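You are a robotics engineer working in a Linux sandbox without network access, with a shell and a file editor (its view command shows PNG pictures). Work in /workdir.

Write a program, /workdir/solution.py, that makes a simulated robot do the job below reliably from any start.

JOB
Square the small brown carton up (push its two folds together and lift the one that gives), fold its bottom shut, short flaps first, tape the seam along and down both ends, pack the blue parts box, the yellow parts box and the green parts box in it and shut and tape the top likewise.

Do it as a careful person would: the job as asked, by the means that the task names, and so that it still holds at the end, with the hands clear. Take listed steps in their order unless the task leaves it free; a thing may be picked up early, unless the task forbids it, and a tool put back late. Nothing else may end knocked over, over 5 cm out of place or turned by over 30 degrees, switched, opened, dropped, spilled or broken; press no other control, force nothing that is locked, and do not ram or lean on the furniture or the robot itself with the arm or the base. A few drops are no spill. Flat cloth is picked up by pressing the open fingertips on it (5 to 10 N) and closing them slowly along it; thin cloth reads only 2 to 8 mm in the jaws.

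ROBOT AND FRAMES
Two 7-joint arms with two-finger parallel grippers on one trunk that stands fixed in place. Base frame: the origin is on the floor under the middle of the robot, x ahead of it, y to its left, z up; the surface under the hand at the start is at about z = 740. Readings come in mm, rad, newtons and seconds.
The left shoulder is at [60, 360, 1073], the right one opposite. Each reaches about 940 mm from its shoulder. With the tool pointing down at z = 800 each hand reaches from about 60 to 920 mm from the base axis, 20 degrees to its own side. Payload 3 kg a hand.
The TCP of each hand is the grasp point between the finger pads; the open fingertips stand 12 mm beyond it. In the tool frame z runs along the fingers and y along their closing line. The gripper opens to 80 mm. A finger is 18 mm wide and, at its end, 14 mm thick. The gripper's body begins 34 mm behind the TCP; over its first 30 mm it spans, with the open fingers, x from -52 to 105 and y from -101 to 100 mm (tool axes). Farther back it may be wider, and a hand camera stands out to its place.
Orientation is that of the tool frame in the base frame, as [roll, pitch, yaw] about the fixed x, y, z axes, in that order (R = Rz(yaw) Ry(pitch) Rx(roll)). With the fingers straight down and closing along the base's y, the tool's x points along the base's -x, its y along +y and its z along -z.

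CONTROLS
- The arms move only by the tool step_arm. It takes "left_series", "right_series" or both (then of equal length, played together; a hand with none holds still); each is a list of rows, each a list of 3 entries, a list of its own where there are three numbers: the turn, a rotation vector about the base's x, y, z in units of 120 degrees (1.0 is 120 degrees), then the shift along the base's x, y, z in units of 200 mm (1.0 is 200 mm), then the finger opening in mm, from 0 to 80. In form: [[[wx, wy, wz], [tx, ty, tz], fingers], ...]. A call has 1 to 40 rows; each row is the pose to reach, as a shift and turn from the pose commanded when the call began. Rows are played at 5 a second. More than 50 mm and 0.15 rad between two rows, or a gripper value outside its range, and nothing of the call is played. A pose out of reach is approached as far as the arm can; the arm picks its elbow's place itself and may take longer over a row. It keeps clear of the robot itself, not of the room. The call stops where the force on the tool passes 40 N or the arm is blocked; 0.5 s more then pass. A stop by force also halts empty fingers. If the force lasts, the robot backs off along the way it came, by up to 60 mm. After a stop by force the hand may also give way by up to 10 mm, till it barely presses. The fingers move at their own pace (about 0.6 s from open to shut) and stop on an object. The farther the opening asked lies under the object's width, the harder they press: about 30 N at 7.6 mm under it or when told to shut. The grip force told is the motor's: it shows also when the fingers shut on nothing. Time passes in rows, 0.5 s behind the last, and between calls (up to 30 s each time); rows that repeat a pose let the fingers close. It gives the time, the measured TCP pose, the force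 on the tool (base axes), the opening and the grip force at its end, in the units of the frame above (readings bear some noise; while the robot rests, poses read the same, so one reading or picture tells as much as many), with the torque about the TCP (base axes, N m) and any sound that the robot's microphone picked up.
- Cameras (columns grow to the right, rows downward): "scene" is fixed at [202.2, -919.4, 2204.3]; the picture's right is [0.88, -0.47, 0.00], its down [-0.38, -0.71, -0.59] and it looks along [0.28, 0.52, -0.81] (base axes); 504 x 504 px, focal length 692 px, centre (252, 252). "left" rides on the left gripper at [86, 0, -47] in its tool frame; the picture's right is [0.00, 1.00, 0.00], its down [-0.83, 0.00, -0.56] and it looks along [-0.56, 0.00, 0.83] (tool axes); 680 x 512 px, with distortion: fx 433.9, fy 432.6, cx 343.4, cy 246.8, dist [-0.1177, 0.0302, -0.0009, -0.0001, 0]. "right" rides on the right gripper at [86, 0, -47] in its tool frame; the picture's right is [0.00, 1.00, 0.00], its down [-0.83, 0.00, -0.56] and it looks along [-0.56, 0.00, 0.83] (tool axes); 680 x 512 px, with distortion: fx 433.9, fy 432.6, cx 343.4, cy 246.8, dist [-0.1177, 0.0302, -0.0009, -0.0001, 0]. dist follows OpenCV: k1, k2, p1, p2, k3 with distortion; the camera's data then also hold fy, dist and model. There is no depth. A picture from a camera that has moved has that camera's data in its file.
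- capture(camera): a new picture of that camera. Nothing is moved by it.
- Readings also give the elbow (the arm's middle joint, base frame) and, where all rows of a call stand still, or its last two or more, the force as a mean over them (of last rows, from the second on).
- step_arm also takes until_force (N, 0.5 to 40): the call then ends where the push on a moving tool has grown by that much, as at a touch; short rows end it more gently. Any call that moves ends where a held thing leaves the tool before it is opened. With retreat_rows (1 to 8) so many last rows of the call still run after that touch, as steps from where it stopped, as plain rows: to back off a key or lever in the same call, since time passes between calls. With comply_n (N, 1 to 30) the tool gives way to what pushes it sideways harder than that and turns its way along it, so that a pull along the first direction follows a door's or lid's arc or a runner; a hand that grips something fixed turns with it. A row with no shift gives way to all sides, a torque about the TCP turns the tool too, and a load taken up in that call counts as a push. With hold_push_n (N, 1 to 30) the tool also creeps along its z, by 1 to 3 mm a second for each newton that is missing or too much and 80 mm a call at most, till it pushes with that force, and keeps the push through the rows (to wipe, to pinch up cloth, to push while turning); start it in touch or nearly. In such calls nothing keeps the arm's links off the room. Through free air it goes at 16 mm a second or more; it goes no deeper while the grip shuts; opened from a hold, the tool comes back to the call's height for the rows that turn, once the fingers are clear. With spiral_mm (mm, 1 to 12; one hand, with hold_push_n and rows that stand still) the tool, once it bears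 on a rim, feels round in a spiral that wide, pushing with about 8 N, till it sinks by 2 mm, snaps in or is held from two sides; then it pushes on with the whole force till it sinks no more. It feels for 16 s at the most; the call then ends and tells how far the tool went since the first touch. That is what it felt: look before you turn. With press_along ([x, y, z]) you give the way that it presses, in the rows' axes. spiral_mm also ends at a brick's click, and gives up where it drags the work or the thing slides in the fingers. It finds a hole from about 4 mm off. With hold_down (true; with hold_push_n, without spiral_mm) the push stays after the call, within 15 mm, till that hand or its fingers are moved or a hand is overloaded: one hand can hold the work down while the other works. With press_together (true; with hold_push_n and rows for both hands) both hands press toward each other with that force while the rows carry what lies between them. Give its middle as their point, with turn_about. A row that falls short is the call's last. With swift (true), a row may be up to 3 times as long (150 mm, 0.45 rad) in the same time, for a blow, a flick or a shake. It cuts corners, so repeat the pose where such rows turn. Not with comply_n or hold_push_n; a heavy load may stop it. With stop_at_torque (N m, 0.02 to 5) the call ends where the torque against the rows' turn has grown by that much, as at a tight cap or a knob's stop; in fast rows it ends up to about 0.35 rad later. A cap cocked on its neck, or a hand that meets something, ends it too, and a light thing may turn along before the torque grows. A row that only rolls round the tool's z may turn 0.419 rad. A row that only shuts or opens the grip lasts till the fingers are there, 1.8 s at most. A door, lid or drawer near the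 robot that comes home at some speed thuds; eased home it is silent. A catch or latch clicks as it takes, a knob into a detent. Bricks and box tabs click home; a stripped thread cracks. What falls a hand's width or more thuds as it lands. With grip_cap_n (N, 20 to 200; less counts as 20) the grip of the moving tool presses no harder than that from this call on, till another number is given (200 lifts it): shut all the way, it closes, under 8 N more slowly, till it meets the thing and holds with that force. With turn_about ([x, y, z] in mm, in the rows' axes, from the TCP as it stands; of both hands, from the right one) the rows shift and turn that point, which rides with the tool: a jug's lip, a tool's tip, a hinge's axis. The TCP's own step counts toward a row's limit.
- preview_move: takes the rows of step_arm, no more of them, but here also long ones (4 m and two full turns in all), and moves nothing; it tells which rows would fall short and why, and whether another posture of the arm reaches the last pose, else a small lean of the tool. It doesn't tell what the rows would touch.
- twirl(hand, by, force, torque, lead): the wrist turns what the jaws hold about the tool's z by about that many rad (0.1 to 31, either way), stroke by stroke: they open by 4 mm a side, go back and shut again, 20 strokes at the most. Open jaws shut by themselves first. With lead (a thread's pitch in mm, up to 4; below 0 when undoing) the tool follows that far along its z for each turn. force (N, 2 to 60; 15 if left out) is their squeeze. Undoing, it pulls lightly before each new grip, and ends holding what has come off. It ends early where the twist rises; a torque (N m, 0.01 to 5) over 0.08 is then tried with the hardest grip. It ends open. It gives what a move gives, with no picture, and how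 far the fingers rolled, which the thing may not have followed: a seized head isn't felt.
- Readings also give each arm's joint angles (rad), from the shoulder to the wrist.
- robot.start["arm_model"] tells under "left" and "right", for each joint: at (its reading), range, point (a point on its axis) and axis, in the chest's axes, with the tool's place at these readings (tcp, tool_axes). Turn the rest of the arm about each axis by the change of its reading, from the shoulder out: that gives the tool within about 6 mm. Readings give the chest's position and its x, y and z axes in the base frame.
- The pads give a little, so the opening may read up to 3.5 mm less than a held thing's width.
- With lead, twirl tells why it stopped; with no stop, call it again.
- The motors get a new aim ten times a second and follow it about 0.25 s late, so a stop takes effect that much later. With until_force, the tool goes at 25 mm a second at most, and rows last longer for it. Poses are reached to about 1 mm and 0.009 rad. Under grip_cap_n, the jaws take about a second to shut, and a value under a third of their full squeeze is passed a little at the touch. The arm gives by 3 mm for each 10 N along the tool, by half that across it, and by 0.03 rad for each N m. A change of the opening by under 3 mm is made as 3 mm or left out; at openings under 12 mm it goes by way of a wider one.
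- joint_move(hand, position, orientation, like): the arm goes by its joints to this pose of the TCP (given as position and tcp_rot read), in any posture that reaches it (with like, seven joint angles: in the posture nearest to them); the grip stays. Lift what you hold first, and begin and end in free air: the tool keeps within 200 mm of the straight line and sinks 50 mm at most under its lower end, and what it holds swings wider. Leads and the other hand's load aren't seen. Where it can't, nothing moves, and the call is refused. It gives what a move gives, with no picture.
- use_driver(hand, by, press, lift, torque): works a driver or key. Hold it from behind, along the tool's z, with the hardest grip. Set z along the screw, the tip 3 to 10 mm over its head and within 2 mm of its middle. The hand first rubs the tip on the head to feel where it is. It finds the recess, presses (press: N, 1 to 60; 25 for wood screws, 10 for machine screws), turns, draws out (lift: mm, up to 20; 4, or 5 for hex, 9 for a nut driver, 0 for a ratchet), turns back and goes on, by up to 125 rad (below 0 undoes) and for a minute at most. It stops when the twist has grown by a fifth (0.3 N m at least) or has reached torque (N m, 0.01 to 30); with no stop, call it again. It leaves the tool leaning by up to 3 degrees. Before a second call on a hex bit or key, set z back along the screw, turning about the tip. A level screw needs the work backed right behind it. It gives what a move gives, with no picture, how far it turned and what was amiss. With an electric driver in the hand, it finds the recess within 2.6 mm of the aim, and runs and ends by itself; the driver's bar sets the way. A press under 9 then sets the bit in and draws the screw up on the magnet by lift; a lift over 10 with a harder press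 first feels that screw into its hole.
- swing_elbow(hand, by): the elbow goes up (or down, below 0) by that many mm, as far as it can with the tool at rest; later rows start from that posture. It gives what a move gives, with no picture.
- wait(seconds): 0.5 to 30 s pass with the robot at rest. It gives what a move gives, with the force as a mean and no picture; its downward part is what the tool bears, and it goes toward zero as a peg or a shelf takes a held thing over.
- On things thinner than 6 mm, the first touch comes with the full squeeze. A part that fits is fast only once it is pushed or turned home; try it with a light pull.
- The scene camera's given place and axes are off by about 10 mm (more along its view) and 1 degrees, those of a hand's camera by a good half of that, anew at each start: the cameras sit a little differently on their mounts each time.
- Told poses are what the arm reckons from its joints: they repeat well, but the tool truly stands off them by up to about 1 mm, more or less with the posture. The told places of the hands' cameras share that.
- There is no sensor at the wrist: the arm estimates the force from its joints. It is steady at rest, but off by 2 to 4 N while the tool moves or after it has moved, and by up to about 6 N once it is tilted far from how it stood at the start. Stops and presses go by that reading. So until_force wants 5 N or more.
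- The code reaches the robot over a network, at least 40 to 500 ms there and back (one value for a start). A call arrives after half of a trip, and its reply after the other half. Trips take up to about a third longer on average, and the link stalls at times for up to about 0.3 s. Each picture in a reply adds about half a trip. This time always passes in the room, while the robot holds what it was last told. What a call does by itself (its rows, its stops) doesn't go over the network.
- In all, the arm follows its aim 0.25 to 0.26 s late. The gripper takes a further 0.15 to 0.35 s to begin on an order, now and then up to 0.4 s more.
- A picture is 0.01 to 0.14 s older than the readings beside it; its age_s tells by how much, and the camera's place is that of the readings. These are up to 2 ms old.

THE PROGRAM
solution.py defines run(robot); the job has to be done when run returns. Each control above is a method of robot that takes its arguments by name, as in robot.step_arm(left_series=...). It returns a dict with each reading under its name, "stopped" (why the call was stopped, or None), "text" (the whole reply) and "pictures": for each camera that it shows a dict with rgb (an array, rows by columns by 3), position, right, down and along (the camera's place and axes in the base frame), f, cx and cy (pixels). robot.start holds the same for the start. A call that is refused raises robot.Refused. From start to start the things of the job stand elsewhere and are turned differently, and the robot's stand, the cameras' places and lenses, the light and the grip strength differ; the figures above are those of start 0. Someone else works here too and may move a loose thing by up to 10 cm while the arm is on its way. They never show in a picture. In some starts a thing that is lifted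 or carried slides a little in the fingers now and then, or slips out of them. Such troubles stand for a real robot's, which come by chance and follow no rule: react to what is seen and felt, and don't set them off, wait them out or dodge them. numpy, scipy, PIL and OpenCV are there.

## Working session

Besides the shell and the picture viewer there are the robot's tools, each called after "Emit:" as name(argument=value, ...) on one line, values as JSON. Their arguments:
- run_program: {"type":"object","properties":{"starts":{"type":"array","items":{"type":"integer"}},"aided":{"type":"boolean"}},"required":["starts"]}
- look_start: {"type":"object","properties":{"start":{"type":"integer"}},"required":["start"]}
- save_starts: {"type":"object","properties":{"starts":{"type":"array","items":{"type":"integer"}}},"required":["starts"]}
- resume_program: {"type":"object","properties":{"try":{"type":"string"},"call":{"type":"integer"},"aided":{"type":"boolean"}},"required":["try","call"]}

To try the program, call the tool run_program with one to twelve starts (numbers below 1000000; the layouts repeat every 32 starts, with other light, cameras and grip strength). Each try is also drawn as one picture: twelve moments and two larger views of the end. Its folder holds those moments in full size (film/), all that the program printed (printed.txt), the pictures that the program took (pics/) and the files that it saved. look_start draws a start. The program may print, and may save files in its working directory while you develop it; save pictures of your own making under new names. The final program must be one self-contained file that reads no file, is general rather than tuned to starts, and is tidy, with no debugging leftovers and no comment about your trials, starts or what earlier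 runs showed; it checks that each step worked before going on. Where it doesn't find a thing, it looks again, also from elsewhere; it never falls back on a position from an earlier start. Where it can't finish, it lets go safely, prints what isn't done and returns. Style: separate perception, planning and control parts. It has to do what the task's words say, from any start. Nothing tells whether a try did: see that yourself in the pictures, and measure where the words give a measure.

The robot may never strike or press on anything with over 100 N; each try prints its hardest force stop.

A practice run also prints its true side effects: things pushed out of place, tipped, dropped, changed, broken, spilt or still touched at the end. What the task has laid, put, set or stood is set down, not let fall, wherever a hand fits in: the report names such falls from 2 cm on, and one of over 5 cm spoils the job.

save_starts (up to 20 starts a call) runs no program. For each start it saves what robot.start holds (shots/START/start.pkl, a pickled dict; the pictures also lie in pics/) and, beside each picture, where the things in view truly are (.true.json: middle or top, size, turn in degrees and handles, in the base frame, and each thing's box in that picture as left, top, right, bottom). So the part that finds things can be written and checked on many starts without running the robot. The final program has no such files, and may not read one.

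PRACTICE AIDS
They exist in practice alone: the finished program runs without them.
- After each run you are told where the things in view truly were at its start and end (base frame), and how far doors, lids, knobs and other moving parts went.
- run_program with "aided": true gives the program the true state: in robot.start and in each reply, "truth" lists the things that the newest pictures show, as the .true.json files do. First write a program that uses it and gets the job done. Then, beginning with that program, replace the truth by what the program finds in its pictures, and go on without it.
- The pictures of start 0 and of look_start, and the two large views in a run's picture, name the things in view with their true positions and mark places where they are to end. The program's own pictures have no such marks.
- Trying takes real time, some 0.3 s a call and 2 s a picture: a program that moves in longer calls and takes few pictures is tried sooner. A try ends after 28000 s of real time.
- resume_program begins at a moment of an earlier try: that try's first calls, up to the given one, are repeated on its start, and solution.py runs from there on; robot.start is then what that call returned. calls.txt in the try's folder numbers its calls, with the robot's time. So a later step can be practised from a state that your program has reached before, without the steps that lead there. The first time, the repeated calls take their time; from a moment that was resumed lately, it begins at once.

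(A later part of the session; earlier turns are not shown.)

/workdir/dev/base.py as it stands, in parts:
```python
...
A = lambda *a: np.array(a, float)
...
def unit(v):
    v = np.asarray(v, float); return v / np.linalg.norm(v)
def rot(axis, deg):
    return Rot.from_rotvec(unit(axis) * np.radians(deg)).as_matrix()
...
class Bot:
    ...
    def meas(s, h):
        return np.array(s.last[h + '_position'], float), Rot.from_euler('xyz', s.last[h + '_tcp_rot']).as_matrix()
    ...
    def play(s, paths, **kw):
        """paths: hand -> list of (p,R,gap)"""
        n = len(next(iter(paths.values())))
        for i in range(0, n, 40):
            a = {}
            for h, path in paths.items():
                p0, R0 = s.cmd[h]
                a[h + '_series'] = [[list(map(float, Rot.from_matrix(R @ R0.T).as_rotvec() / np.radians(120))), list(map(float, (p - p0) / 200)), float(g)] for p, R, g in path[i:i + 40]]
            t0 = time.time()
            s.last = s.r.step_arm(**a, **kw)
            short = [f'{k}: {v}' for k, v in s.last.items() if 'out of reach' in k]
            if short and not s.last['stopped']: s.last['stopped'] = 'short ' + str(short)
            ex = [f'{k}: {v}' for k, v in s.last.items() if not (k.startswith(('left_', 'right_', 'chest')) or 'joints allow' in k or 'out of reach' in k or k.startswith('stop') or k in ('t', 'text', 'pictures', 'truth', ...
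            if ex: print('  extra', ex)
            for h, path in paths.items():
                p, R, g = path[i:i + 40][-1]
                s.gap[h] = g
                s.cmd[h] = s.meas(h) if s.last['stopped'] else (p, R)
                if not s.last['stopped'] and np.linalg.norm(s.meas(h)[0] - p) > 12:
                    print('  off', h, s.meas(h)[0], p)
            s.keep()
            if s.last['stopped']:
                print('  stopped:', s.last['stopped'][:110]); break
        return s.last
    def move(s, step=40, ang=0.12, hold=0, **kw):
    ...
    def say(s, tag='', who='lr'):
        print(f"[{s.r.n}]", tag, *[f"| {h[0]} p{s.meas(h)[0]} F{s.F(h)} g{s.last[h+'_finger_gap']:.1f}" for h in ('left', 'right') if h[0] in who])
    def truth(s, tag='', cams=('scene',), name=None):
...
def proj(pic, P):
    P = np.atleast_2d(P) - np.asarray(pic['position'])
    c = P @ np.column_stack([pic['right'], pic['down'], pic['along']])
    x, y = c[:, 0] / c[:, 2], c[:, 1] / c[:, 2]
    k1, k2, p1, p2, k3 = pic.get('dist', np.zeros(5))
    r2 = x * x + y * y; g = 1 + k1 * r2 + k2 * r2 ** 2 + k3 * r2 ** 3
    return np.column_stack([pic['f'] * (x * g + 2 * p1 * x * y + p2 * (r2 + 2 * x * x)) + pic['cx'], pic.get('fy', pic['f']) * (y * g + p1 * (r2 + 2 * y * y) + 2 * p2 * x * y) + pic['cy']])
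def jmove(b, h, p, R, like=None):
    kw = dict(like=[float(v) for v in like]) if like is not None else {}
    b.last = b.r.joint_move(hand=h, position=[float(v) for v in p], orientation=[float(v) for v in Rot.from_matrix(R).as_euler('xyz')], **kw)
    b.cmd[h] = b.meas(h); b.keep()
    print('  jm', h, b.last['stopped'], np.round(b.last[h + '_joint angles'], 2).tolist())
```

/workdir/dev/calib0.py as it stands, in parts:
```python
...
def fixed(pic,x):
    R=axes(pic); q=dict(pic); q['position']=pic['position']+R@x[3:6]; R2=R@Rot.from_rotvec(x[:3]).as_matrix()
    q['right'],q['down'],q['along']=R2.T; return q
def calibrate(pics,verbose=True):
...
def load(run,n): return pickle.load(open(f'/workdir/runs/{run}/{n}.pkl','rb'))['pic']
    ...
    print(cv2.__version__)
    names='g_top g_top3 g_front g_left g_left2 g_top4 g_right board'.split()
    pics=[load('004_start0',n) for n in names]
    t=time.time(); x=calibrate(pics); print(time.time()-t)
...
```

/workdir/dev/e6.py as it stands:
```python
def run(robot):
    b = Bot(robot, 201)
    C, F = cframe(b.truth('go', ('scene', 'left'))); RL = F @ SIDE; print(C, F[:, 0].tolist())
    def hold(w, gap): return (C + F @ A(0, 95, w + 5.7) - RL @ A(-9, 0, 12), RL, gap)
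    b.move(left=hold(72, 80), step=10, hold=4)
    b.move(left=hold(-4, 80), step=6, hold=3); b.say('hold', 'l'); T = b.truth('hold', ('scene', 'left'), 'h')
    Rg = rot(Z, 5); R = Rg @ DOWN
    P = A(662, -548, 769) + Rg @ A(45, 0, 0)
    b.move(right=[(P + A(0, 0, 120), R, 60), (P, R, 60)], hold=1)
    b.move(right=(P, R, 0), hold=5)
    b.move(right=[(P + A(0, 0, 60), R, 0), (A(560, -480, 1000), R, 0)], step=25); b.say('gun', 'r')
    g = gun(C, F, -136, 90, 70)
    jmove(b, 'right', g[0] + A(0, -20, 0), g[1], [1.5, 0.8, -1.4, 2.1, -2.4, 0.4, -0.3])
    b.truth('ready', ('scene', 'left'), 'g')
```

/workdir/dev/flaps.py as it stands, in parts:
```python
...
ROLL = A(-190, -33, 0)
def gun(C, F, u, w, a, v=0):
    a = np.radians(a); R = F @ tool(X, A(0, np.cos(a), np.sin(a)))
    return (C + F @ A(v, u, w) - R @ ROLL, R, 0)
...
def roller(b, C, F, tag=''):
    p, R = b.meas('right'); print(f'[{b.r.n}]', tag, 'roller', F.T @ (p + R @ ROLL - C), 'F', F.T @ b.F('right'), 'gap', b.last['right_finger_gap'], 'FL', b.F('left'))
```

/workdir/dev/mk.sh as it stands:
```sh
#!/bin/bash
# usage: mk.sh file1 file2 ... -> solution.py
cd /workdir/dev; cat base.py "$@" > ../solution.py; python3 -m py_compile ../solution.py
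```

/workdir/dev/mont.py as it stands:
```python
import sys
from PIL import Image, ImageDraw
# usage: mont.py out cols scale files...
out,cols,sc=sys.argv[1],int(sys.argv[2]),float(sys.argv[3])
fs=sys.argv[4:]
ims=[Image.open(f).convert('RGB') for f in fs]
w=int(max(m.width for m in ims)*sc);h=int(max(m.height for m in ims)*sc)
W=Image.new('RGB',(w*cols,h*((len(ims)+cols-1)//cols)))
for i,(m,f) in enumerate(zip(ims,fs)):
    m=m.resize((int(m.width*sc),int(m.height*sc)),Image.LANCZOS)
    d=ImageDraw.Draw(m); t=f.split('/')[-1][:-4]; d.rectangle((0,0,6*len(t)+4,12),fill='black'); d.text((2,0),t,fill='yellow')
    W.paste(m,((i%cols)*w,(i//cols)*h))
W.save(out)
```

Emit:
resume_program(try="029_start10", call=201, aided=true)

```text
start 10: the program crashed; ended at 249 s after 2 calls; force stops 0; side effects: none; picture: runs/031_start10/film.png
truly, at the start (base frame, mm): small brown carton middle [730.0, -100.0, 742.0], turned -90.0 degrees; blue parts box middle [915.0, 106.0, 760.0], turned 109.0 degrees; small brown carton inside top [685.0, -100.0, 828.0], turned -90.0 degrees; yellow parts box middle [658.0, 217.0, 760.0], turned 137.0 degrees; green parts box middle [815.0, 119.0, 760.0], turned 89.0 degrees; small brown carton back bottom flap middle [636.0, -270.0, 752.0], turned to 0.0 degrees (shut 90.0, open 0.0); small brown carton right bottom flap middle [640.0, -305.0, 745.0], turned to -0.0 degrees (shut 90.0, open 0.0); small brown carton back wall middle [730.0, -270.0, 752.0], turned to 178.0 degrees (shut 90.0, open 0.0); small brown carton right wall middle [730.0, -305.0, 745.0], turned to 2.0 degrees (shut 90.0, open 0.0); small brown carton front bottom flap middle [636.0, -100.0, 742.0], turned to 0.0 degrees (shut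 90.0, open 0.0); small brown carton left bottom flap middle [640.0, -65.0, 749.0], turned to 0.0 degrees (shut 90.0, open 0.0); red button middle [640.0, 380.0, 746.0], turned -90.0 degrees; small brown carton back top flap middle [824.0, -270.0, 752.0], turned to 0.0 degrees (shut 90.0, open 0.0); small brown carton right top flap middle [820.0, -305.0, 745.0], turned to -0.0 degrees (shut 90.0, open 0.0); cream shaft socket middle [633.0, 459.0, 750.0], turned -80.0 degrees; small brown carton left wall middle [730.0, -65.0, 749.0], turned to 2.0 degrees (shut 90.0, open 0.0)
truly, at the end (base frame, mm): blue parts box middle [915.0, 106.0, 760.0], turned 109.0 degrees; small brown carton inside top [674.0, -9.0, 921.0], turned -85.0 degrees; green parts box middle [815.0, 119.0, 760.0], turned 89.0 degrees; small brown carton left bottom flap middle [666.0, 68.0, 925.0], turned to 88.2 degrees (shut 90.0, open 0.0); small brown carton front bottom flap middle [619.0, -14.0, 957.0], turned to 46.8 degrees (shut 90.0, open 0.0); small brown carton back bottom flap middle [730.0, -7.0, 957.0], turned to 46.5 degrees (shut 90.0, open 0.0); small brown carton back wall middle [761.0, -5.0, 876.0], turned to 91.4 degrees (shut 90.0, open 0.0); small brown carton right bottom flap middle [683.0, -89.0, 925.0], turned to 88.2 degrees (shut 90.0, open 0.0); small brown carton right wall middle [686.0, -132.0, 876.0], turned to 88.6 degrees (shut 90.0, open 0.0); small brown carton front top flap middle [588.0, -17.0, 783.0], turned to 0.7 degrees (shut 90.0, open 0.0); small brown carton back top flap middle [760.0, -5.0, 783.0], turned to 1.3 degrees (shut 90.0, open 0.0); small brown carton right top flap middle [686.0, -132.0, 787.0], turned to -0.0 degrees (shut 90.0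, open 0.0); red tape gun middle [754.0, -523.0, 769.0], turned 5.0 degrees
truly, parts that move: small brown carton back bottom flap turns from 90 (shut) to 0 (open) degrees: 0 at the start, -8.3 to 89.3 on the way, 46.5 at the end; small brown carton right bottom flap turns from 90 (shut) to 0 (open) degrees: -0 at the start, -0 to 90.8 on the way, 88.2 at the end; small brown carton back wall turns from 90 (shut) to 0 (open) degrees: 178 at the start, 90.4 to 178 on the way, 91.4 at the end; small brown carton right wall turns from 90 (shut) to 0 (open) degrees: 2 at the start, 2 to 89.6 on the way, 88.6 at the end; small brown carton front bottom flap turns from 90 (shut) to 0 (open) degrees: 0 at the start, 0 to 89.3 on the way, 46.8 at the end; small brown carton left bottom flap turns from 90 (shut) to 0 (open) degrees: 0 at the start, 0 to 89.7 on the way, 88.2 at the end; small brown carton back top flap turns from 90 (shut) to 0 (open) degrees: 0 at the start, -1.9 to 5.2 on the way, 1.3 at the end; small brown carton right top flap turns from 90 (shut) to 0 (open) degrees: -0 at the start, -0 to -0 on the way, -0 at the end
   T go [588.0, -17.0, 876.0] yaw -85.0 tilt 90 bbf=46 btf=1 fbf=47 lbf=88 rbf=88 rw=89
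Traceback (most recent call last):
  File "solution.py", line 154, in run
    C, F = cframe(b.truth('go', ('scene', 'left'))); RL = F @ SIDE; print(C, F[:, 0].tolist())
           ~~~~~~^^^^^^^^^^^^^^^^^^^^^^^^^^^^^^^^^^
  File "solution.py", line 147, in cframe
    l, r = A(*T['C left wall']['centre']), A(*T['C right wall']['centre'])
              ~^^^^^^^^^^^^^^^
KeyError: 'C left wall'
```

```bash
cd /workdir/dev; cat >> flaps.py <<'E'
def cframe(T):
    f = A(*T['C']['centre'])
    rw = T['C right wall']['now'] if 'C right wall' in T else (180 - T['C back wall']['now'] if 'C back wall' in T else 90)
    k = A(*T['C back wall']['centre']) if 'C back wall' in T else f + 173 * rot(Z, T['C']['yaw'] + rw) @ X
    v = rot(Z, 90 - rw) @ unit((k - f) * A(1, 1, 0))
    return (f + k) / 2 + A(0, 0, 47), np.column_stack([v, np.cross(Z, v), Z])
E
./mk.sh flaps.py e6.py
```

```text
(no output)
```

Emit:
resume_program(try="029_start10", call=201, aided=true)

```text
start 10: the program crashed; ended at 249 s after 2 calls; force stops 0; side effects: none; picture: runs/032_start10/film.png
truly, at the start (base frame, mm): small brown carton middle [730.0, -100.0, 742.0], turned -90.0 degrees; blue parts box middle [915.0, 106.0, 760.0], turned 109.0 degrees; small brown carton inside top [685.0, -100.0, 828.0], turned -90.0 degrees; yellow parts box middle [658.0, 217.0, 760.0], turned 137.0 degrees; green parts box middle [815.0, 119.0, 760.0], turned 89.0 degrees; small brown carton back bottom flap middle [636.0, -270.0, 752.0], turned to 0.0 degrees (shut 90.0, open 0.0); small brown carton right bottom flap middle [640.0, -305.0, 745.0], turned to -0.0 degrees (shut 90.0, open 0.0); small brown carton back wall middle [730.0, -270.0, 752.0], turned to 178.0 degrees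 (shut 90.0, open 0.0); small brown carton right wall middle [730.0, -305.0, 745.0], turned to 2.0 degrees (shut 90.0, open 0.0); small brown carton front bottom flap middle [636.0, -100.0, 742.0], turned to 0.0 degrees (shut 90.0, open 0.0); small brown carton left bottom flap middle [640.0, -65.0, 749.0], turned to 0.0 degrees (shut 90.0, open 0.0); red button middle [640.0, 380.0, 746.0], turned -90.0 degrees; small brown carton back top flap middle [824.0, -270.0, 752.0], turned to 0.0 degrees (shut 90.0, open 0.0); small brown carton right top flap middle [820.0, -305.0, 745.0], turned to -0.0 degrees (shut 90.0, open 0.0); cream shaft socket middle [633.0, 459.0, 750.0], turned -80.0 degrees; small brown carton left wall middle [730.0, -65.0, 749.0], turned to 2.0 degrees (shut 90.0, open 0.0)
truly, at the end (base frame, mm): blue parts box middle [915.0, 106.0, 760.0], turned 109.0 degrees; small brown carton inside top [674.0, -9.0, 921.0], turned -85.0 degrees; green parts box middle [815.0, 119.0, 760.0], turned 89.0 degrees; small brown carton left bottom flap middle [666.0, 68.0, 925.0], turned to 88.2 degrees (shut 90.0, open 0.0); small brown carton front bottom flap middle [619.0, -14.0, 957.0], turned to 46.8 degrees (shut 90.0, open 0.0); small brown carton back bottom flap middle [730.0, -7.0, 957.0], turned to 46.5 degrees (shut 90.0, open 0.0); small brown carton back wall middle [761.0, -5.0, 876.0], turned to 91.4 degrees (shut 90.0, open 0.0); small brown carton right bottom flap middle [683.0, -89.0, 925.0], turned to 88.2 degrees (shut 90.0, open 0.0); small brown carton right wall middle [686.0, -132.0, 876.0], turned to 88.6 degrees (shut 90.0, open 0.0); small brown carton front top flap middle [588.0, -17.0, 783.0], turned to 0.7 degrees (shut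 90.0, open 0.0); small brown carton back top flap middle [760.0, -5.0, 783.0], turned to 1.3 degrees (shut 90.0, open 0.0); small brown carton right top flap middle [686.0, -132.0, 787.0], turned to -0.0 degrees (shut 90.0, open 0.0); red tape gun middle [754.0, -523.0, 769.0], turned 5.0 degrees
truly, parts that move: small brown carton back bottom flap turns from 90 (shut) to 0 (open) degrees: 0 at the start, 0 to 46.5 on the way, 46.5 at the end; small brown carton right bottom flap turns from 90 (shut) to 0 (open) degrees: -0 at the start, -0 to 88.2 on the way, 88.2 at the end; small brown carton back wall turns from 90 (shut) to 0 (open) degrees: 178 at the start, 91.4 to 178 on the way, 91.4 at the end; small brown carton right wall turns from 90 (shut) to 0 (open) degrees: 2 at the start, 2 to 88.6 on the way, 88.6 at the end; small brown carton front bottom flap turns from 90 (shut) to 0 (open) degrees: 0 at the start, 0 to 46.8 on the way, 46.8 at the end; small brown carton left bottom flap turns from 90 (shut) to 0 (open) degrees: 0 at the start, 0 to 88.2 on the way, 88.2 at the end; small brown carton back top flap turns from 90 (shut) to 0 (open) degrees: 0 at the start, 0 to 1.3 on the way, 1.3 at the end; small brown carton right top flap turns from 90 (shut) to 0 (open) degrees: -0 at the start, -0 to -0 on the way, -0 at the end
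   T go None yaw None tilt None bbf=46 btf=1 fbf=47 ftf=1 lbf=88 rbf=88 rw=89
Traceback (most recent call last):
  File "solution.py", line 160, in run
    C, F = cframe(b.truth('go', ('scene', 'left'))); RL = F @ SIDE; print(C, F[:, 0].tolist())
           ~~~~~~^^^^^^^^^^^^^^^^^^^^^^^^^^^^^^^^^^
  File "solution.py", line 153, in cframe
    f = A(*T['C']['centre'])
           ~^^^^^
KeyError: 'C'
```

```bash
cd /workdir/dev; cat >> flaps.py <<'E'
def cframe(T, end='bottom'):
    f, k = T[f'C front {end} flap'], T[f'C back {end} flap']
    u = unit(A(*f['axis']) * np.sign(f['axis'][1]) + A(*k['axis']) * np.sign(k['axis'][1]))
    return (A(*f['pivot']) + A(*k['pivot'])) / 2 - A(0, 0, 4), np.column_stack([np.cross(u, Z), u, Z])
E
./mk.sh flaps.py e6.py
```

```text
(no output)
```

Emit:
resume_program(try="029_start10", call=201, aided=true)

```text
start 10: the program crashed; ended at 265 s after 10 calls; force stops 0; side effects: pc carton back bottom is still touched; pc carton front bottom is still touched; pc gun is still touched; picture: runs/033_start10/film.png
truly, at the start (base frame, mm): small brown carton middle [730.0, -100.0, 742.0], turned -90.0 degrees; blue parts box middle [915.0, 106.0, 760.0], turned 109.0 degrees; small brown carton inside top [685.0, -100.0, 828.0], turned -90.0 degrees; yellow parts box middle [658.0, 217.0, 760.0], turned 137.0 degrees; green parts box middle [815.0, 119.0, 760.0], turned 89.0 degrees; small brown carton back bottom flap middle [636.0, -270.0, 752.0], turned to 0.0 degrees (shut 90.0, open 0.0); small brown carton right bottom flap middle [640.0, -305.0, 745.0], turned to -0.0 degrees (shut 90.0, open 0.0); small brown carton back wall middle [730.0, -270.0, 752.0], turned to 178.0 degrees (shut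 90.0, open 0.0); small brown carton right wall middle [730.0, -305.0, 745.0], turned to 2.0 degrees (shut 90.0, open 0.0); small brown carton front bottom flap middle [636.0, -100.0, 742.0], turned to 0.0 degrees (shut 90.0, open 0.0); small brown carton left bottom flap middle [640.0, -65.0, 749.0], turned to 0.0 degrees (shut 90.0, open 0.0); red button middle [640.0, 380.0, 746.0], turned -90.0 degrees; small brown carton back top flap middle [824.0, -270.0, 752.0], turned to 0.0 degrees (shut 90.0, open 0.0); small brown carton right top flap middle [820.0, -305.0, 745.0], turned to -0.0 degrees (shut 90.0, open 0.0); cream shaft socket middle [633.0, 459.0, 750.0], turned -80.0 degrees; small brown carton left wall middle [730.0, -65.0, 749.0], turned to 2.0 degrees (shut 90.0, open 0.0)
truly, at the end (base frame, mm): small brown carton middle [588.0, -17.0, 876.0], turned -85.0 degrees; blue parts box middle [915.0, 106.0, 760.0], turned 109.0 degrees; small brown carton inside top [674.0, -9.0, 921.0], turned -85.0 degrees; green parts box middle [815.0, 119.0, 760.0], turned 89.0 degrees; small brown carton left bottom flap middle [666.0, 68.0, 923.0], turned to 89.7 degrees (shut 90.0, open 0.0); red tape gun middle [607.0, -458.0, 999.0], turned 5.0 degrees; small brown carton front bottom flap middle [631.0, -13.0, 928.0], turned to 88.9 degrees (shut 90.0, open 0.0); small brown carton back bottom flap middle [718.0, -9.0, 928.0], turned to 88.4 degrees (shut 90.0, open 0.0); small brown carton back wall middle [761.0, -5.0, 876.0], turned to 91.5 degrees (shut 90.0, open 0.0); small brown carton right bottom flap middle [683.0, -89.0, 923.0], turned to 89.7 degrees (shut 90.0, open 0.0); small brown carton back top flap middle [760.0, -5.0, 783.0], turned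 to 1.3 degrees (shut 90.0, open 0.0); small brown carton right wall middle [686.0, -132.0, 876.0], turned to 88.5 degrees (shut 90.0, open 0.0); small brown carton right top flap middle [686.0, -132.0, 787.0], turned to -0.0 degrees (shut 90.0, open 0.0)
truly, parts that move: small brown carton back bottom flap turns from 90 (shut) to 0 (open) degrees: 0 at the start, 0 to 88.4 on the way, 88.4 at the end; small brown carton right bottom flap turns from 90 (shut) to 0 (open) degrees: -0 at the start, -0 to 89.7 on the way, 89.7 at the end; small brown carton back wall turns from 90 (shut) to 0 (open) degrees: 178 at the start, 91.4 to 178 on the way, 91.5 at the end; small brown carton right wall turns from 90 (shut) to 0 (open) degrees: 2 at the start, 2 to 88.6 on the way, 88.5 at the end; small brown carton front bottom flap turns from 90 (shut) to 0 (open) degrees: 0 at the start, 0 to 88.9 on the way, 88.9 at the end; small brown carton left bottom flap turns from 90 (shut) to 0 (open) degrees: 0 at the start, 0 to 89.7 on the way, 89.7 at the end; small brown carton back top flap turns from 90 (shut) to 0 (open) degrees: 0 at the start, 0 to 1.3 on the way, 1.3 at the end; small brown carton right top flap turns from 90 (shut) to 0 (open) degrees: -0 at the start, -0 to -0 on the way, -0 at the end
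   T go None yaw None tilt None bbf=46 btf=1 fbf=47 ftf=1 lbf=88 rbf=88 rw=89
[674.5 -11.  923. ] [0.9959744388432287, 0.08963769949589058, -0.0]
[205] hold | l p[665.9  91.1 942.5] F[-2.6 -2.6  9.2] g80.0
   T hold [588.0, -17.0, 876.0] yaw -85.0 tilt 90 bbf=88 btf=1 fbf=88 ftf=1 lbf=90 rbf=90 rw=88
[210] gun | r p[ 559.3 -480.7  999.7] F[ 1.1  0.2 -5. ] g21.8
Traceback (most recent call last):
  File "solution.py", line 174, in run
    jmove(b, 'right', g[0] + A(0, -20, 0), g[1], [1.5, 0.8, -1.4, 2.1, -2.4, 0.4, -0.3])
    ~~~~~^^^^^^^^^^^^^^^^^^^^^^^^^^^^^^^^^^^^^^^^^^^^^^^^^^^^^^^^^^^^^^^^^^^^^^^^^^^^^^^
  File "solution.py", line 128, in jmove
    b.last = b.r.joint_move(hand=h, position=[float(v) for v in p], orientation=[float(v) for v in Rot.from_matrix(R).as_euler('xyz')], **kw)
             ~~~~~~~~~~~~~~^^^^^^^^^^^^^^^^^^^^^^^^^^^^^^^^^^^^^^^^^^^^^^^^^^^^^^^^^^^^^^^^^^^^^^^^^^^^^^^^^^^^^^^^^^^^^^^^^^^^^^^^^^^^^^^^^^
  File "solution.py", line 31, in f
    return v(**kw)
Refused: it found no way there; nothing moved
```

```bash
cd /workdir/dev; cat > e6.py <<'E'
def run(robot):
    b = Bot(robot, 210, '033_start10')
    F = rot(Z, 5); C = A(674.5, -11, 923)
    g = lambda *a: gun(C, F, *a)
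    for yaw, like in ((-35, [0.5, 0.3, 0, 2.1, -2.3, 0.8, -0.7]), (-20, [0.5, 0.3, 0, 2.1, -2.3, 0.8, -0.7]), (-35, None)):
        p, R, _ = gun(C, rot(Z, yaw), -136, 70, 70)
        try: jmove(b, 'right', p, R, like); break
        except robot.Refused as e: print(e)
    else: return
    b.move(right=g(-110, 40, 60), step=20, hold=1); roller(b, C, F); print(b.last['right_joint angles'])
    if b.last['stopped']: return
    b.move(right=g(-110, 13, 60), step=4, hold=3); roller(b, C, F, 'press'); b.truth('press', ('scene', 'left'), 'p0')
    b.move(right=g(-70, 13, 70), step=5, hold=3); roller(b, C, F, 'seam'); b.truth('seam', ('scene', 'left'), 'p1')
    b.move(right=g(-30, 13, 85), step=5, hold=3); roller(b, C, F, 'seam'); b.truth('seam', ('scene', 'left'), 'p2')
E
./mk.sh flaps.py e6.py
```

```text
(no output)
```

Emit:
resume_program(try="033_start10", call=210, aided=true)

```text
start 10: the program ran to its end; ended at 280 s after 11 calls; force stops 0; side effects: pc carton back bottom is still touched; pc carton front bottom is still touched; pc gun is still touched; picture: runs/034_start10/film.png
truly, at the start (base frame, mm): small brown carton middle [730.0, -100.0, 742.0], turned -90.0 degrees; blue parts box middle [915.0, 106.0, 760.0], turned 109.0 degrees; small brown carton inside top [685.0, -100.0, 828.0], turned -90.0 degrees; yellow parts box middle [658.0, 217.0, 760.0], turned 137.0 degrees; green parts box middle [815.0, 119.0, 760.0], turned 89.0 degrees; small brown carton back bottom flap middle [636.0, -270.0, 752.0], turned to 0.0 degrees (shut 90.0, open 0.0); small brown carton right bottom flap middle [640.0, -305.0, 745.0], turned to -0.0 degrees (shut 90.0, open 0.0); small brown carton back wall middle [730.0, -270.0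, 752.0], turned to 178.0 degrees (shut 90.0, open 0.0); small brown carton right wall middle [730.0, -305.0, 745.0], turned to 2.0 degrees (shut 90.0, open 0.0); small brown carton front bottom flap middle [636.0, -100.0, 742.0], turned to 0.0 degrees (shut 90.0, open 0.0); small brown carton left bottom flap middle [640.0, -65.0, 749.0], turned to 0.0 degrees (shut 90.0, open 0.0); red button middle [640.0, 380.0, 746.0], turned -90.0 degrees; small brown carton back top flap middle [824.0, -270.0, 752.0], turned to 0.0 degrees (shut 90.0, open 0.0); small brown carton right top flap middle [820.0, -305.0, 745.0], turned to -0.0 degrees (shut 90.0, open 0.0); cream shaft socket middle [633.0, 459.0, 750.0], turned -80.0 degrees; small brown carton left wall middle [730.0, -65.0, 749.0], turned to 2.0 degrees (shut 90.0, open 0.0)
truly, at the end (base frame, mm): small brown carton middle [588.0, -17.0, 876.0], turned -85.0 degrees; blue parts box middle [915.0, 106.0, 760.0], turned 109.0 degrees; small brown carton inside top [674.0, -9.0, 921.0], turned -85.0 degrees; green parts box middle [815.0, 119.0, 760.0], turned 89.0 degrees; small brown carton left bottom flap middle [666.0, 68.0, 923.0], turned to 90.0 degrees (shut 90.0, open 0.0); small brown carton left wall middle [663.0, 111.0, 876.0], turned to 88.5 degrees (shut 90.0, open 0.0); red tape gun middle [681.0, -80.0, 1086.0], turned -82.0 degrees; small brown carton front bottom flap middle [631.0, -13.0, 927.0], turned to 90.3 degrees (shut 90.0, open 0.0); small brown carton back bottom flap middle [718.0, -9.0, 927.0], turned to 90.3 degrees (shut 90.0, open 0.0); small brown carton back wall middle [761.0, -5.0, 876.0], turned to 91.5 degrees (shut 90.0, open 0.0); small brown carton right bottom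 flap middle [683.0, -89.0, 923.0], turned to 90.0 degrees (shut 90.0, open 0.0); small brown carton front top flap middle [588.0, -17.0, 783.0], turned to 0.8 degrees (shut 90.0, open 0.0); small brown carton back top flap middle [760.0, -5.0, 783.0], turned to 1.3 degrees (shut 90.0, open 0.0); small brown carton right wall middle [686.0, -132.0, 876.0], turned to 88.5 degrees (shut 90.0, open 0.0); small brown carton right top flap middle [686.0, -132.0, 786.0], turned to -0.0 degrees (shut 90.0, open 0.0)
truly, parts that move: small brown carton back bottom flap turns from 90 (shut) to 0 (open) degrees: 0 at the start, 0 to 90.3 on the way, 90.3 at the end; small brown carton right bottom flap turns from 90 (shut) to 0 (open) degrees: -0 at the start, -0 to 90 on the way, 90 at the end; small brown carton back wall turns from 90 (shut) to 0 (open) degrees: 178 at the start, 91.4 to 178 on the way, 91.5 at the end; small brown carton right wall turns from 90 (shut) to 0 (open) degrees: 2 at the start, 2 to 88.6 on the way, 88.5 at the end; small brown carton front bottom flap turns from 90 (shut) to 0 (open) degrees: 0 at the start, 0 to 90.3 on the way, 90.3 at the end; small brown carton left bottom flap turns from 90 (shut) to 0 (open) degrees: 0 at the start, 0 to 90 on the way, 90 at the end; small brown carton back top flap turns from 90 (shut) to 0 (open) degrees: 0 at the start, 0 to 1.3 on the way, 1.3 at the end; small brown carton right top flap turns from 90 (shut) to 0 (open) degrees: -0 at the start, -0 to -0 on the way, -0 at the end
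  jm right None [0.7, 0.09, 0.06, 2.08, -1.69, 1.41, -1.3]
[212]  roller [  -0.3 -111.9   40. ] F [-2.7  0.1 -3. ] gap 21.8 FL [-2.5 -1.4  9.3]
[0.562, 0.126, -0.037, 2.066, -2.459, 0.742, -1.065]
  extra ['heard: rip']
[213] press roller [   0.2 -114.    19.4] F [-2.5  2.1  6.3] gap 21.8 FL [-2.9 -1.4  5.8]
   T press [588.0, -17.0, 876.0] yaw -85.0 tilt 90 bbf=90 btf=1 fbf=90 ftf=1 lbf=90 rbf=90 rw=88
  extra ['heard: rip']
[216] seam roller [  0.5 -77.2  19.1] F [-2.8 -1.6  5.6] gap 22.1 FL [-2.9 -1.5  5.7]
   T seam [588.0, -17.0, 876.0] yaw -85.0 tilt 90 bbf=90 btf=1 fbf=90 ftf=1 lbf=90 rbf=90 rw=88
  extra ['heard: rip']
[219] seam roller [  1.1 -34.6  19.4] F [-0.  -0.5  8.8] gap 21.8 FL [-2.9 -1.4  5.5]
   T seam [588.0, -17.0, 876.0] yaw -85.0 tilt 90 bbf=90 btf=1 fbf=90 ftf=1 lbf=90 rbf=90 rw=88
```

```bash
cd /workdir/runs/034_start10; python3 /workdir/dev/mont.py /tmp/m.png 3 0.75 p0_l.png p1_l.png p2_l.png p0_s.png p1_s.png p2_s.png; tail -1 calls.txt; python3 -c "
import pickle
for n in ('p0_l','p2_l'):
    d=pickle.load(open(n+'.pkl','rb')); print([x['name'] for x in d['truth']]); print(d['read']['text'][-900:])"
```

```text
221 279.4 s capture
['small brown carton', 'blue parts box', 'small brown carton inside', 'green parts box', 'small brown carton left bottom flap', 'red tape gun', 'small brown carton front bottom flap', 'small brown carton back bottom flap', 'small brown carton back wall', 'small brown carton right bottom flap', 'small brown carton front top flap', 'small brown carton back top flap', 'small brown carton right wall', 'small brown carton right top flap']
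t: 273.5
left_position: [665.4, 91.5, 940.6]
left_tcp_rot: [-3.14, -1.227, -1.482]
left_contact_force: [-2.9, -1.4, 5.8]
left_mean force: [-2.92, -1.46, 5.79]
left_moment: [0.08, -0.33, 0.24]
left_finger_gap: 80.0
left_finger_force: 0.1
left_joint angles: [0.003, 0.52, 0.213, 1.923, 1.477, 1.051, 0.766]
left_elbow: [286.9, 341.9, 1306.9]
right_position: [678.6, -53.8, 1121.7]
right_tcp_rot: [1.571, -1.022, 1.656]
right_contact_force: [-2.7, 1.9, 6.3]
right_mean force: [-2.66, 1.9, 6.31]
right_moment: [-0.48, 0.04, 0.15]
right_finger_gap: 21.8
right_finger_force: 28.1
right_joint angles: [0.565, 0.157, -0.031, 2.08, -2.482, 0.782, -1.045]
right_elbow: [172.1, -292.0, 1372.0]
right joints allow a turn about the tool's z of: [3.142, -2.618]
chest position: [-0.3, -0.0, 1073.0]
chest axes: [[1.0, 0.0, 0.0003], [0.0, 1.0, 0.0], [-0.0003, 0.0, 1.0]]
heard: rip
['small brown carton', 'blue parts box', 'small brown carton inside', 'green parts box', 'small brown carton left bottom flap', 'red tape gun', 'small brown carton front bottom flap', 'small brown carton back bottom flap', 'small brown carton back wall', 'small brown carton right bottom flap', 'small brown carton front top flap', 'small brown carton back top flap', 'small brown carton right wall', 'small brown carton right top flap']
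t: 278.8
left_position: [665.4, 91.4, 940.6]
left_tcp_rot: [-3.14, -1.227, -1.482]
left_contact_force: [-2.9, -1.4, 5.5]
left_mean force: [-2.9, -1.48, 5.57]
left_moment: [0.06, -0.33, 0.24]
left_finger_gap: 80.0
left_finger_force: 0.1
left_joint angles: [0.003, 0.522, 0.213, 1.923, 1.477, 1.051, 0.766]
left_elbow: [286.9, 341.9, 1306.9]
right_position: [679.2, -57.9, 1134.8]
right_tcp_rot: [1.545, -1.464, 1.682]
right_contact_force: [0.0, -0.5, 8.8]
right_mean force: [-0.02, -0.6, 9.07]
right_moment: [-0.37, 0.17, 0.04]
right_finger_gap: 21.8
right_finger_force: 27.9
right_joint angles: [0.531, 0.136, -0.007, 2.077, -2.478, 0.763, -0.621]
right_elbow: [168.1, -297.0, 1374.9]
right joints allow a turn about the tool's z of: [2.618, -2.967]
chest position: [-0.3, -0.0, 1073.0]
chest axes: [[1.0, 0.0, 0.0003], [0.0, 1.0, 0.0001], [-0.0003, -0.0001, 1.0]]
heard: rip
```

View /tmp/m.png

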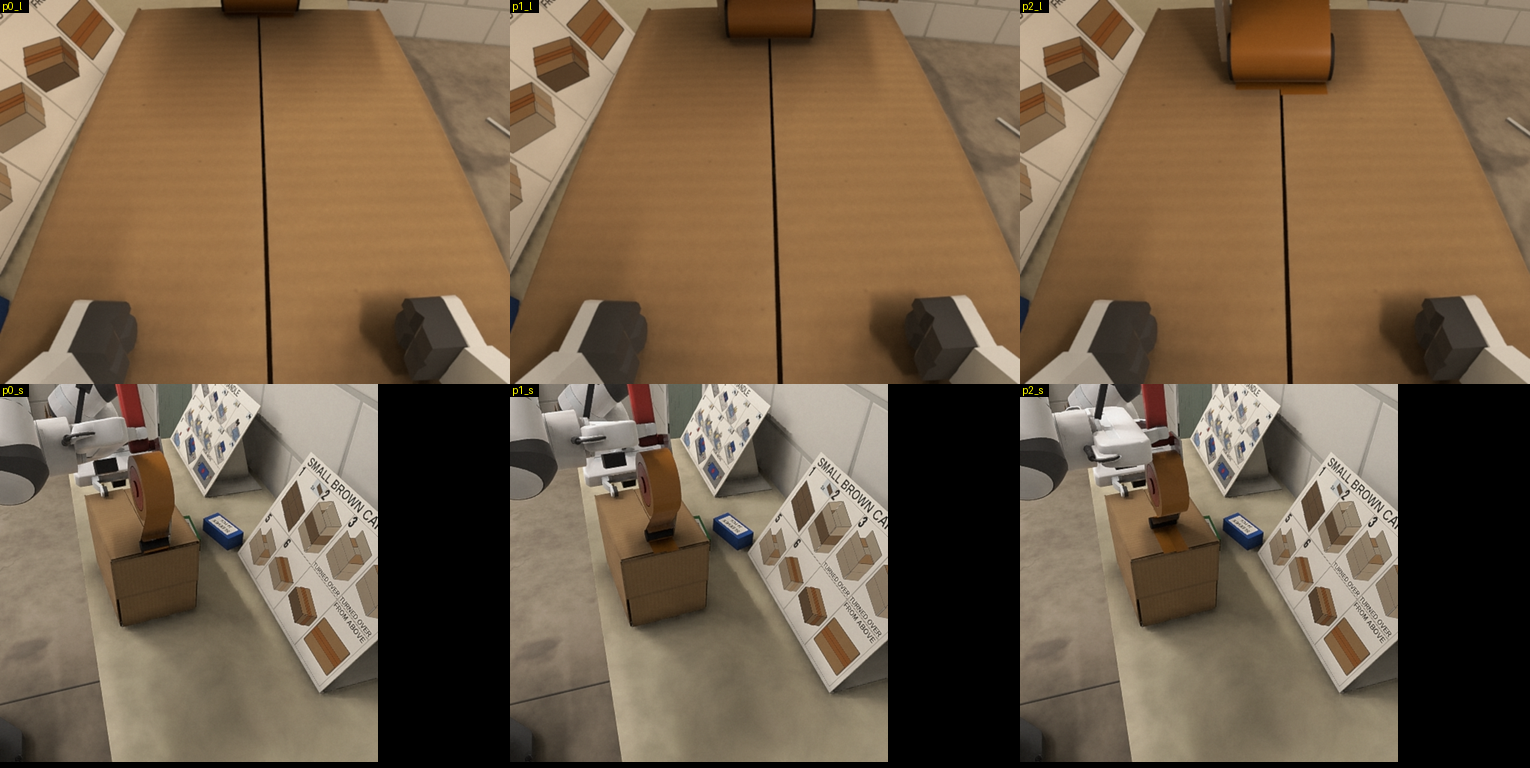

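```bash
cd /workdir/dev; cat > /tmp/t.py <<'E'
import sys; sys.path.insert(0,'/workdir/dev')
from calib0 import *
names='g_top g_top3 g_front g_left g_left2 g_top4 g_right board'.split()
pics=[load('004_start0',n) for n in names]; x=calibrate(pics)
Rg=rot(Z,5); P=A(662,-548,769)+Rg@A(45,0,0)
out=[]
for n,z in (('g_top',794),('g_top4',794),('g_top3',794)):
    p=fixed(load('004_start0',n),x); print(n,p['position'])
    gx,gy=np.meshgrid(np.arange(-120,230,.4),np.arange(110,-70,-.4))
    W=P+np.stack([gx,gy,0*gx+z-769],-1).reshape(-1,3)@Rg.T
    uv=proj(p,W).reshape(*gx.shape,2).astype(np.float32)
    im=cv2.remap(p['rgb'][...,::-1].copy(),uv[...,0],uv[...,1],cv2.INTER_CUBIC)
    for g in range(-100,230,50): cv2.line(im,(int((g+120)/.4),0),(int((g+120)/.4),450),(0,255,0),1); cv2.putText(im,str(g),(int((g+120)/.4)+2,12),0,.45,(0,255,0))
    for g in range(-50,110,50): cv2.line(im,(0,int((110-g)/.4)),(900,int((110-g)/.4)),(0,255,0),1); cv2.putText(im,str(g),(2,int((110-g)/.4)-2),0,.45,(0,255,0))
    cv2.circle(im,(int(310/.4),int(143/.4)),31,(255,0,0),1)
    out.append(im)
cv2.imwrite('/tmp/m.png',np.vstack(out[:2]))
E
python3 /tmp/t.py
```

```text
n 1136 inl 595 med before 2.26 after 0.65 rot deg [0.26, -0.23, -0.04] t [-7.14, 1.88, 2.44]
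g_top [ 694.9 -449.9 1094.9]
g_top4 [ 626.5 -430.7 1190.4]
g_top3 [ 546.4 -450.9 1090.4]
```

View /tmp/m.png

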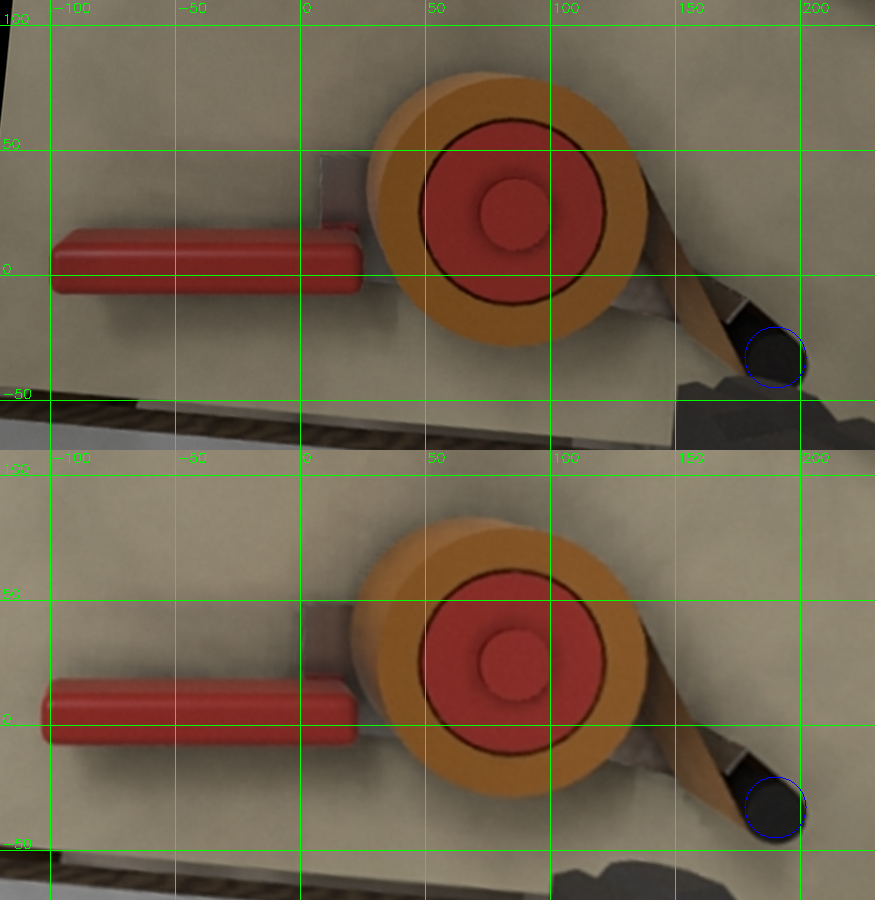

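```bash
cd /workdir/dev; cat >> flaps.py <<'E'
def roller(b, C, F, tag=''):
    p, R = b.meas('right'); print(f'[{b.r.n}]', tag, 'roller', F.T @ (p + R @ ROLL - C), 'F', F.T @ b.F('right'), b.last.get('heard', ''))
E
sed -i "s/or k in ('t', /or k in ('heard', 't', /" base.py
cat > e6.py <<'E'
def run(robot):
    b = Bot(robot, 221, '034_start10')
    F = rot(Z, 5); C = A(674.5, -11, 923)
    g = lambda *a: gun(C, F, *a)
    b.move(right=g(-30, 50, 80), step=5, hold=3); roller(b, C, F, 'lift'); b.truth('lift', ('scene', 'left'), 'p0')
    L = b.cmd['left']
    b.move(left=(L[0] + 40 * Z,), step=10, hold=5); b.truth('free', ('scene', 'left'), 'p1')
    b.move(left=(L[0] - 4 * Z,), step=10, hold=3); b.say('hold', 'l')
    b.move(right=[g(-150, 50, 75), g(-146, -8, 75)], step=20, hold=3); roller(b, C, F, 'side'); print(b.last['right_joint angles'])
    if b.last['stopped']: return
    for u in (-138, -136, -134, -132, -130, -128):
        b.move(right=g(u, -8, 75), hold=3); roller(b, C, F, u)
        if b.last.get('heard'): break
    for w in (-18, -28, -38, -48, -58, -68):
        b.move(right=g(u - 0, w, 78), step=4, hold=2); roller(b, C, F, w)
        if b.last['stopped']: break
    b.move(right=[g(-150, w, 78), g(-150, 60, 75)], step=15, hold=2); roller(b, C, F, 'off'); b.truth('tail', ('scene', 'left'), 'p2')
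E
./mk.sh flaps.py e6.py
```

```text
(no output)
```

Emit:
resume_program(try="034_start10", call=221, aided=true)

```text
start 10: the program ran to its end; ended at 316 s after 23 calls; force stops 0; side effects: pc carton back bottom is still touched; pc carton front bottom is still touched; pc gun is still touched; picture: runs/035_start10/film.png
truly, at the start (base frame, mm): small brown carton middle [730.0, -100.0, 742.0], turned -90.0 degrees; blue parts box middle [915.0, 106.0, 760.0], turned 109.0 degrees; small brown carton inside top [685.0, -100.0, 828.0], turned -90.0 degrees; yellow parts box middle [658.0, 217.0, 760.0], turned 137.0 degrees; green parts box middle [815.0, 119.0, 760.0], turned 89.0 degrees; small brown carton back bottom flap middle [636.0, -270.0, 752.0], turned to 0.0 degrees (shut 90.0, open 0.0); small brown carton right bottom flap middle [640.0, -305.0, 745.0], turned to -0.0 degrees (shut 90.0, open 0.0); small brown carton back wall middle [730.0, -270.0, 752.0], turned to 178.0 degrees (shut 90.0, open 0.0); small brown carton right wall middle [730.0, -305.0, 745.0], turned to 2.0 degrees (shut 90.0, open 0.0); small brown carton front bottom flap middle [636.0, -100.0, 742.0], turned to 0.0 degrees (shut 90.0, open 0.0); small brown carton left bottom flap middle [640.0, -65.0, 749.0], turned to 0.0 degrees (shut 90.0, open 0.0); red button middle [640.0, 380.0, 746.0], turned -90.0 degrees; small brown carton back top flap middle [824.0, -270.0, 752.0], turned to 0.0 degrees (shut 90.0, open 0.0); small brown carton right top flap middle [820.0, -305.0, 745.0], turned to -0.0 degrees (shut 90.0, open 0.0); cream shaft socket middle [633.0, 459.0, 750.0], turned -80.0 degrees; small brown carton left wall middle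 [730.0, -65.0, 749.0], turned to 2.0 degrees (shut 90.0, open 0.0)
truly, at the end (base frame, mm): small brown carton middle [588.0, -17.0, 876.0], turned -84.0 degrees; blue parts box middle [915.0, 106.0, 760.0], turned 109.0 degrees; small brown carton inside top [674.0, -8.0, 921.0], turned -84.0 degrees; green parts box middle [815.0, 119.0, 760.0], turned 89.0 degrees; small brown carton left bottom flap middle [666.0, 68.0, 923.0], turned to 90.0 degrees (shut 90.0, open 0.0); red tape gun middle [688.0, -173.0, 1131.0], turned -85.0 degrees; small brown carton front bottom flap middle [631.0, -12.0, 927.0], turned to 90.3 degrees (shut 90.0, open 0.0); small brown carton back bottom flap middle [718.0, -8.0, 927.0], turned to 90.3 degrees (shut 90.0, open 0.0); small brown carton back wall middle [761.0, -4.0, 876.0], turned to 91.6 degrees (shut 90.0, open 0.0); small brown carton right bottom flap middle [684.0, -89.0, 923.0], turned to 90.0 degrees (shut 90.0, open 0.0); small brown carton front top flap middle [589.0, -17.0, 783.0], turned to 0.7 degrees (shut 90.0, open 0.0); small brown carton back top flap middle [760.0, -4.0, 783.0], turned to 1.2 degrees (shut 90.0, open 0.0); small brown carton right wall middle [687.0, -132.0, 876.0], turned to 88.4 degrees (shut 90.0, open 0.0); small brown carton right top flap middle [687.0, -132.0, 787.0], turned to -0.0 degrees (shut 90.0, open 0.0)
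truly, parts that move: small brown carton back bottom flap turns from 90 (shut) to 0 (open) degrees: 0 at the start, 0 to 90.3 on the way, 90.3 at the end; small brown carton right bottom flap turns from 90 (shut) to 0 (open) degrees: -0 at the start, -0 to 90 on the way, 90 at the end; small brown carton back wall turns from 90 (shut) to 0 (open) degrees: 178 at the start, 91.5 to 178 on the way, 91.6 at the end; small brown carton right wall turns from 90 (shut) to 0 (open) degrees: 2 at the start, 2 to 88.5 on the way, 88.4 at the end; small brown carton front bottom flap turns from 90 (shut) to 0 (open) degrees: 0 at the start, 0 to 90.3 on the way, 90.3 at the end; small brown carton left bottom flap turns from 90 (shut) to 0 (open) degrees: 0 at the start, 0 to 90 on the way, 90 at the end; small brown carton back top flap turns from 90 (shut) to 0 (open) degrees: 0 at the start, 0 to 1.3 on the way, 1.2 at the end; small brown carton right top flap turns from 90 (shut) to 0 (open) degrees: -0 at the start, -0 to -0 on the way, -0 at the end
[222] lift roller [  0.  -32.   49.5] F [-1.9 -0.  -2.8] 
   T lift [588.0, -17.0, 876.0] yaw -85.0 tilt 90 bbf=90 btf=1 fbf=90 ftf=1 lbf=90 rbf=90 rw=88
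   T free [588.0, -17.0, 876.0] yaw -85.0 tilt 90 bbf=90 btf=1 fbf=90 ftf=1 lbf=90 rbf=90 rw=88
[228] hold | l p[666.1  91.2 940.4] F[-1.2 -2.2 13.3] g80.0
[229] side roller [  -0.8 -148.3   -7.8] F [-1.   0.5 -1.5] snap
[0.45, 0.096, -0.061, 2.187, -2.7, 0.756, -0.599]
[230] -138 roller [  -1.4 -140.8   -7.9] F [-2.1  1.6 -1.2] 
[231] -136 roller [  -0.7 -139.    -8.2] F [-2.3  1.  -2.1] 
[232] -134 roller [  -1.  -136.5   -8.2] F [-3.   0.7 -2.9] 
[233] -132 roller [  -0.7 -135.8   -8.1] F [-1.9 -0.7 -2.4] 
[234] -130 roller [  -1.1 -135.7   -7.6] F [-1.9 -2.2 -1.9] 
[235] -128 roller [  -1.1 -134.7   -7.6] F [-3.  -3.5 -2.7] 
[236] -18 roller [  -0.7 -135.   -18.4] F [-1.2 -2.1 -0.9] 
[237] -28 roller [  -0.8 -135.   -28. ] F [-2.6 -3.1 -3.2] 
[238] -38 roller [  -0.7 -134.7  -38. ] F [-2.5 -1.4 -2.6] 
[239] -48 roller [  -0.2 -135.1  -48.2] F [-2.1 -2.2 -3. ] 
[240] -58 roller [   0.5 -135.8  -57.1] F [-2.4 -3.3 -1. ] 
[241] -68 roller [   0.6 -136.3  -66.9] F [-1.9 -3.6 -0.2] 
[242] off roller [  -1.6 -152.3   59.9] F [-2.2  0.4 -4.9] 
   T tail [588.0, -17.0, 876.0] yaw -84.0 tilt 90 bbf=90 btf=1 fbf=90 ftf=1 lbf=90 rbf=90 rw=88
```

```bash
cd /workdir/runs/035_start10; python3 - <<'E'
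import cv2,numpy as np
o=[]
for n in ('p0_s','p1_s','p2_s'):
    im=cv2.imread(n+'.png')[120:340,90:310]; o.append(cv2.resize(im,None,fx=2.3,fy=2.3,interpolation=cv2.INTER_CUBIC))
a=np.hstack(o); b=np.hstack([cv2.resize(cv2.imread(n+'.png'),(506,381)) for n in('p0_l','p1_l','p2_l')])
cv2.imwrite('/tmp/m.png',np.vstack([a,b]))
E
```

```text
(no output)
```

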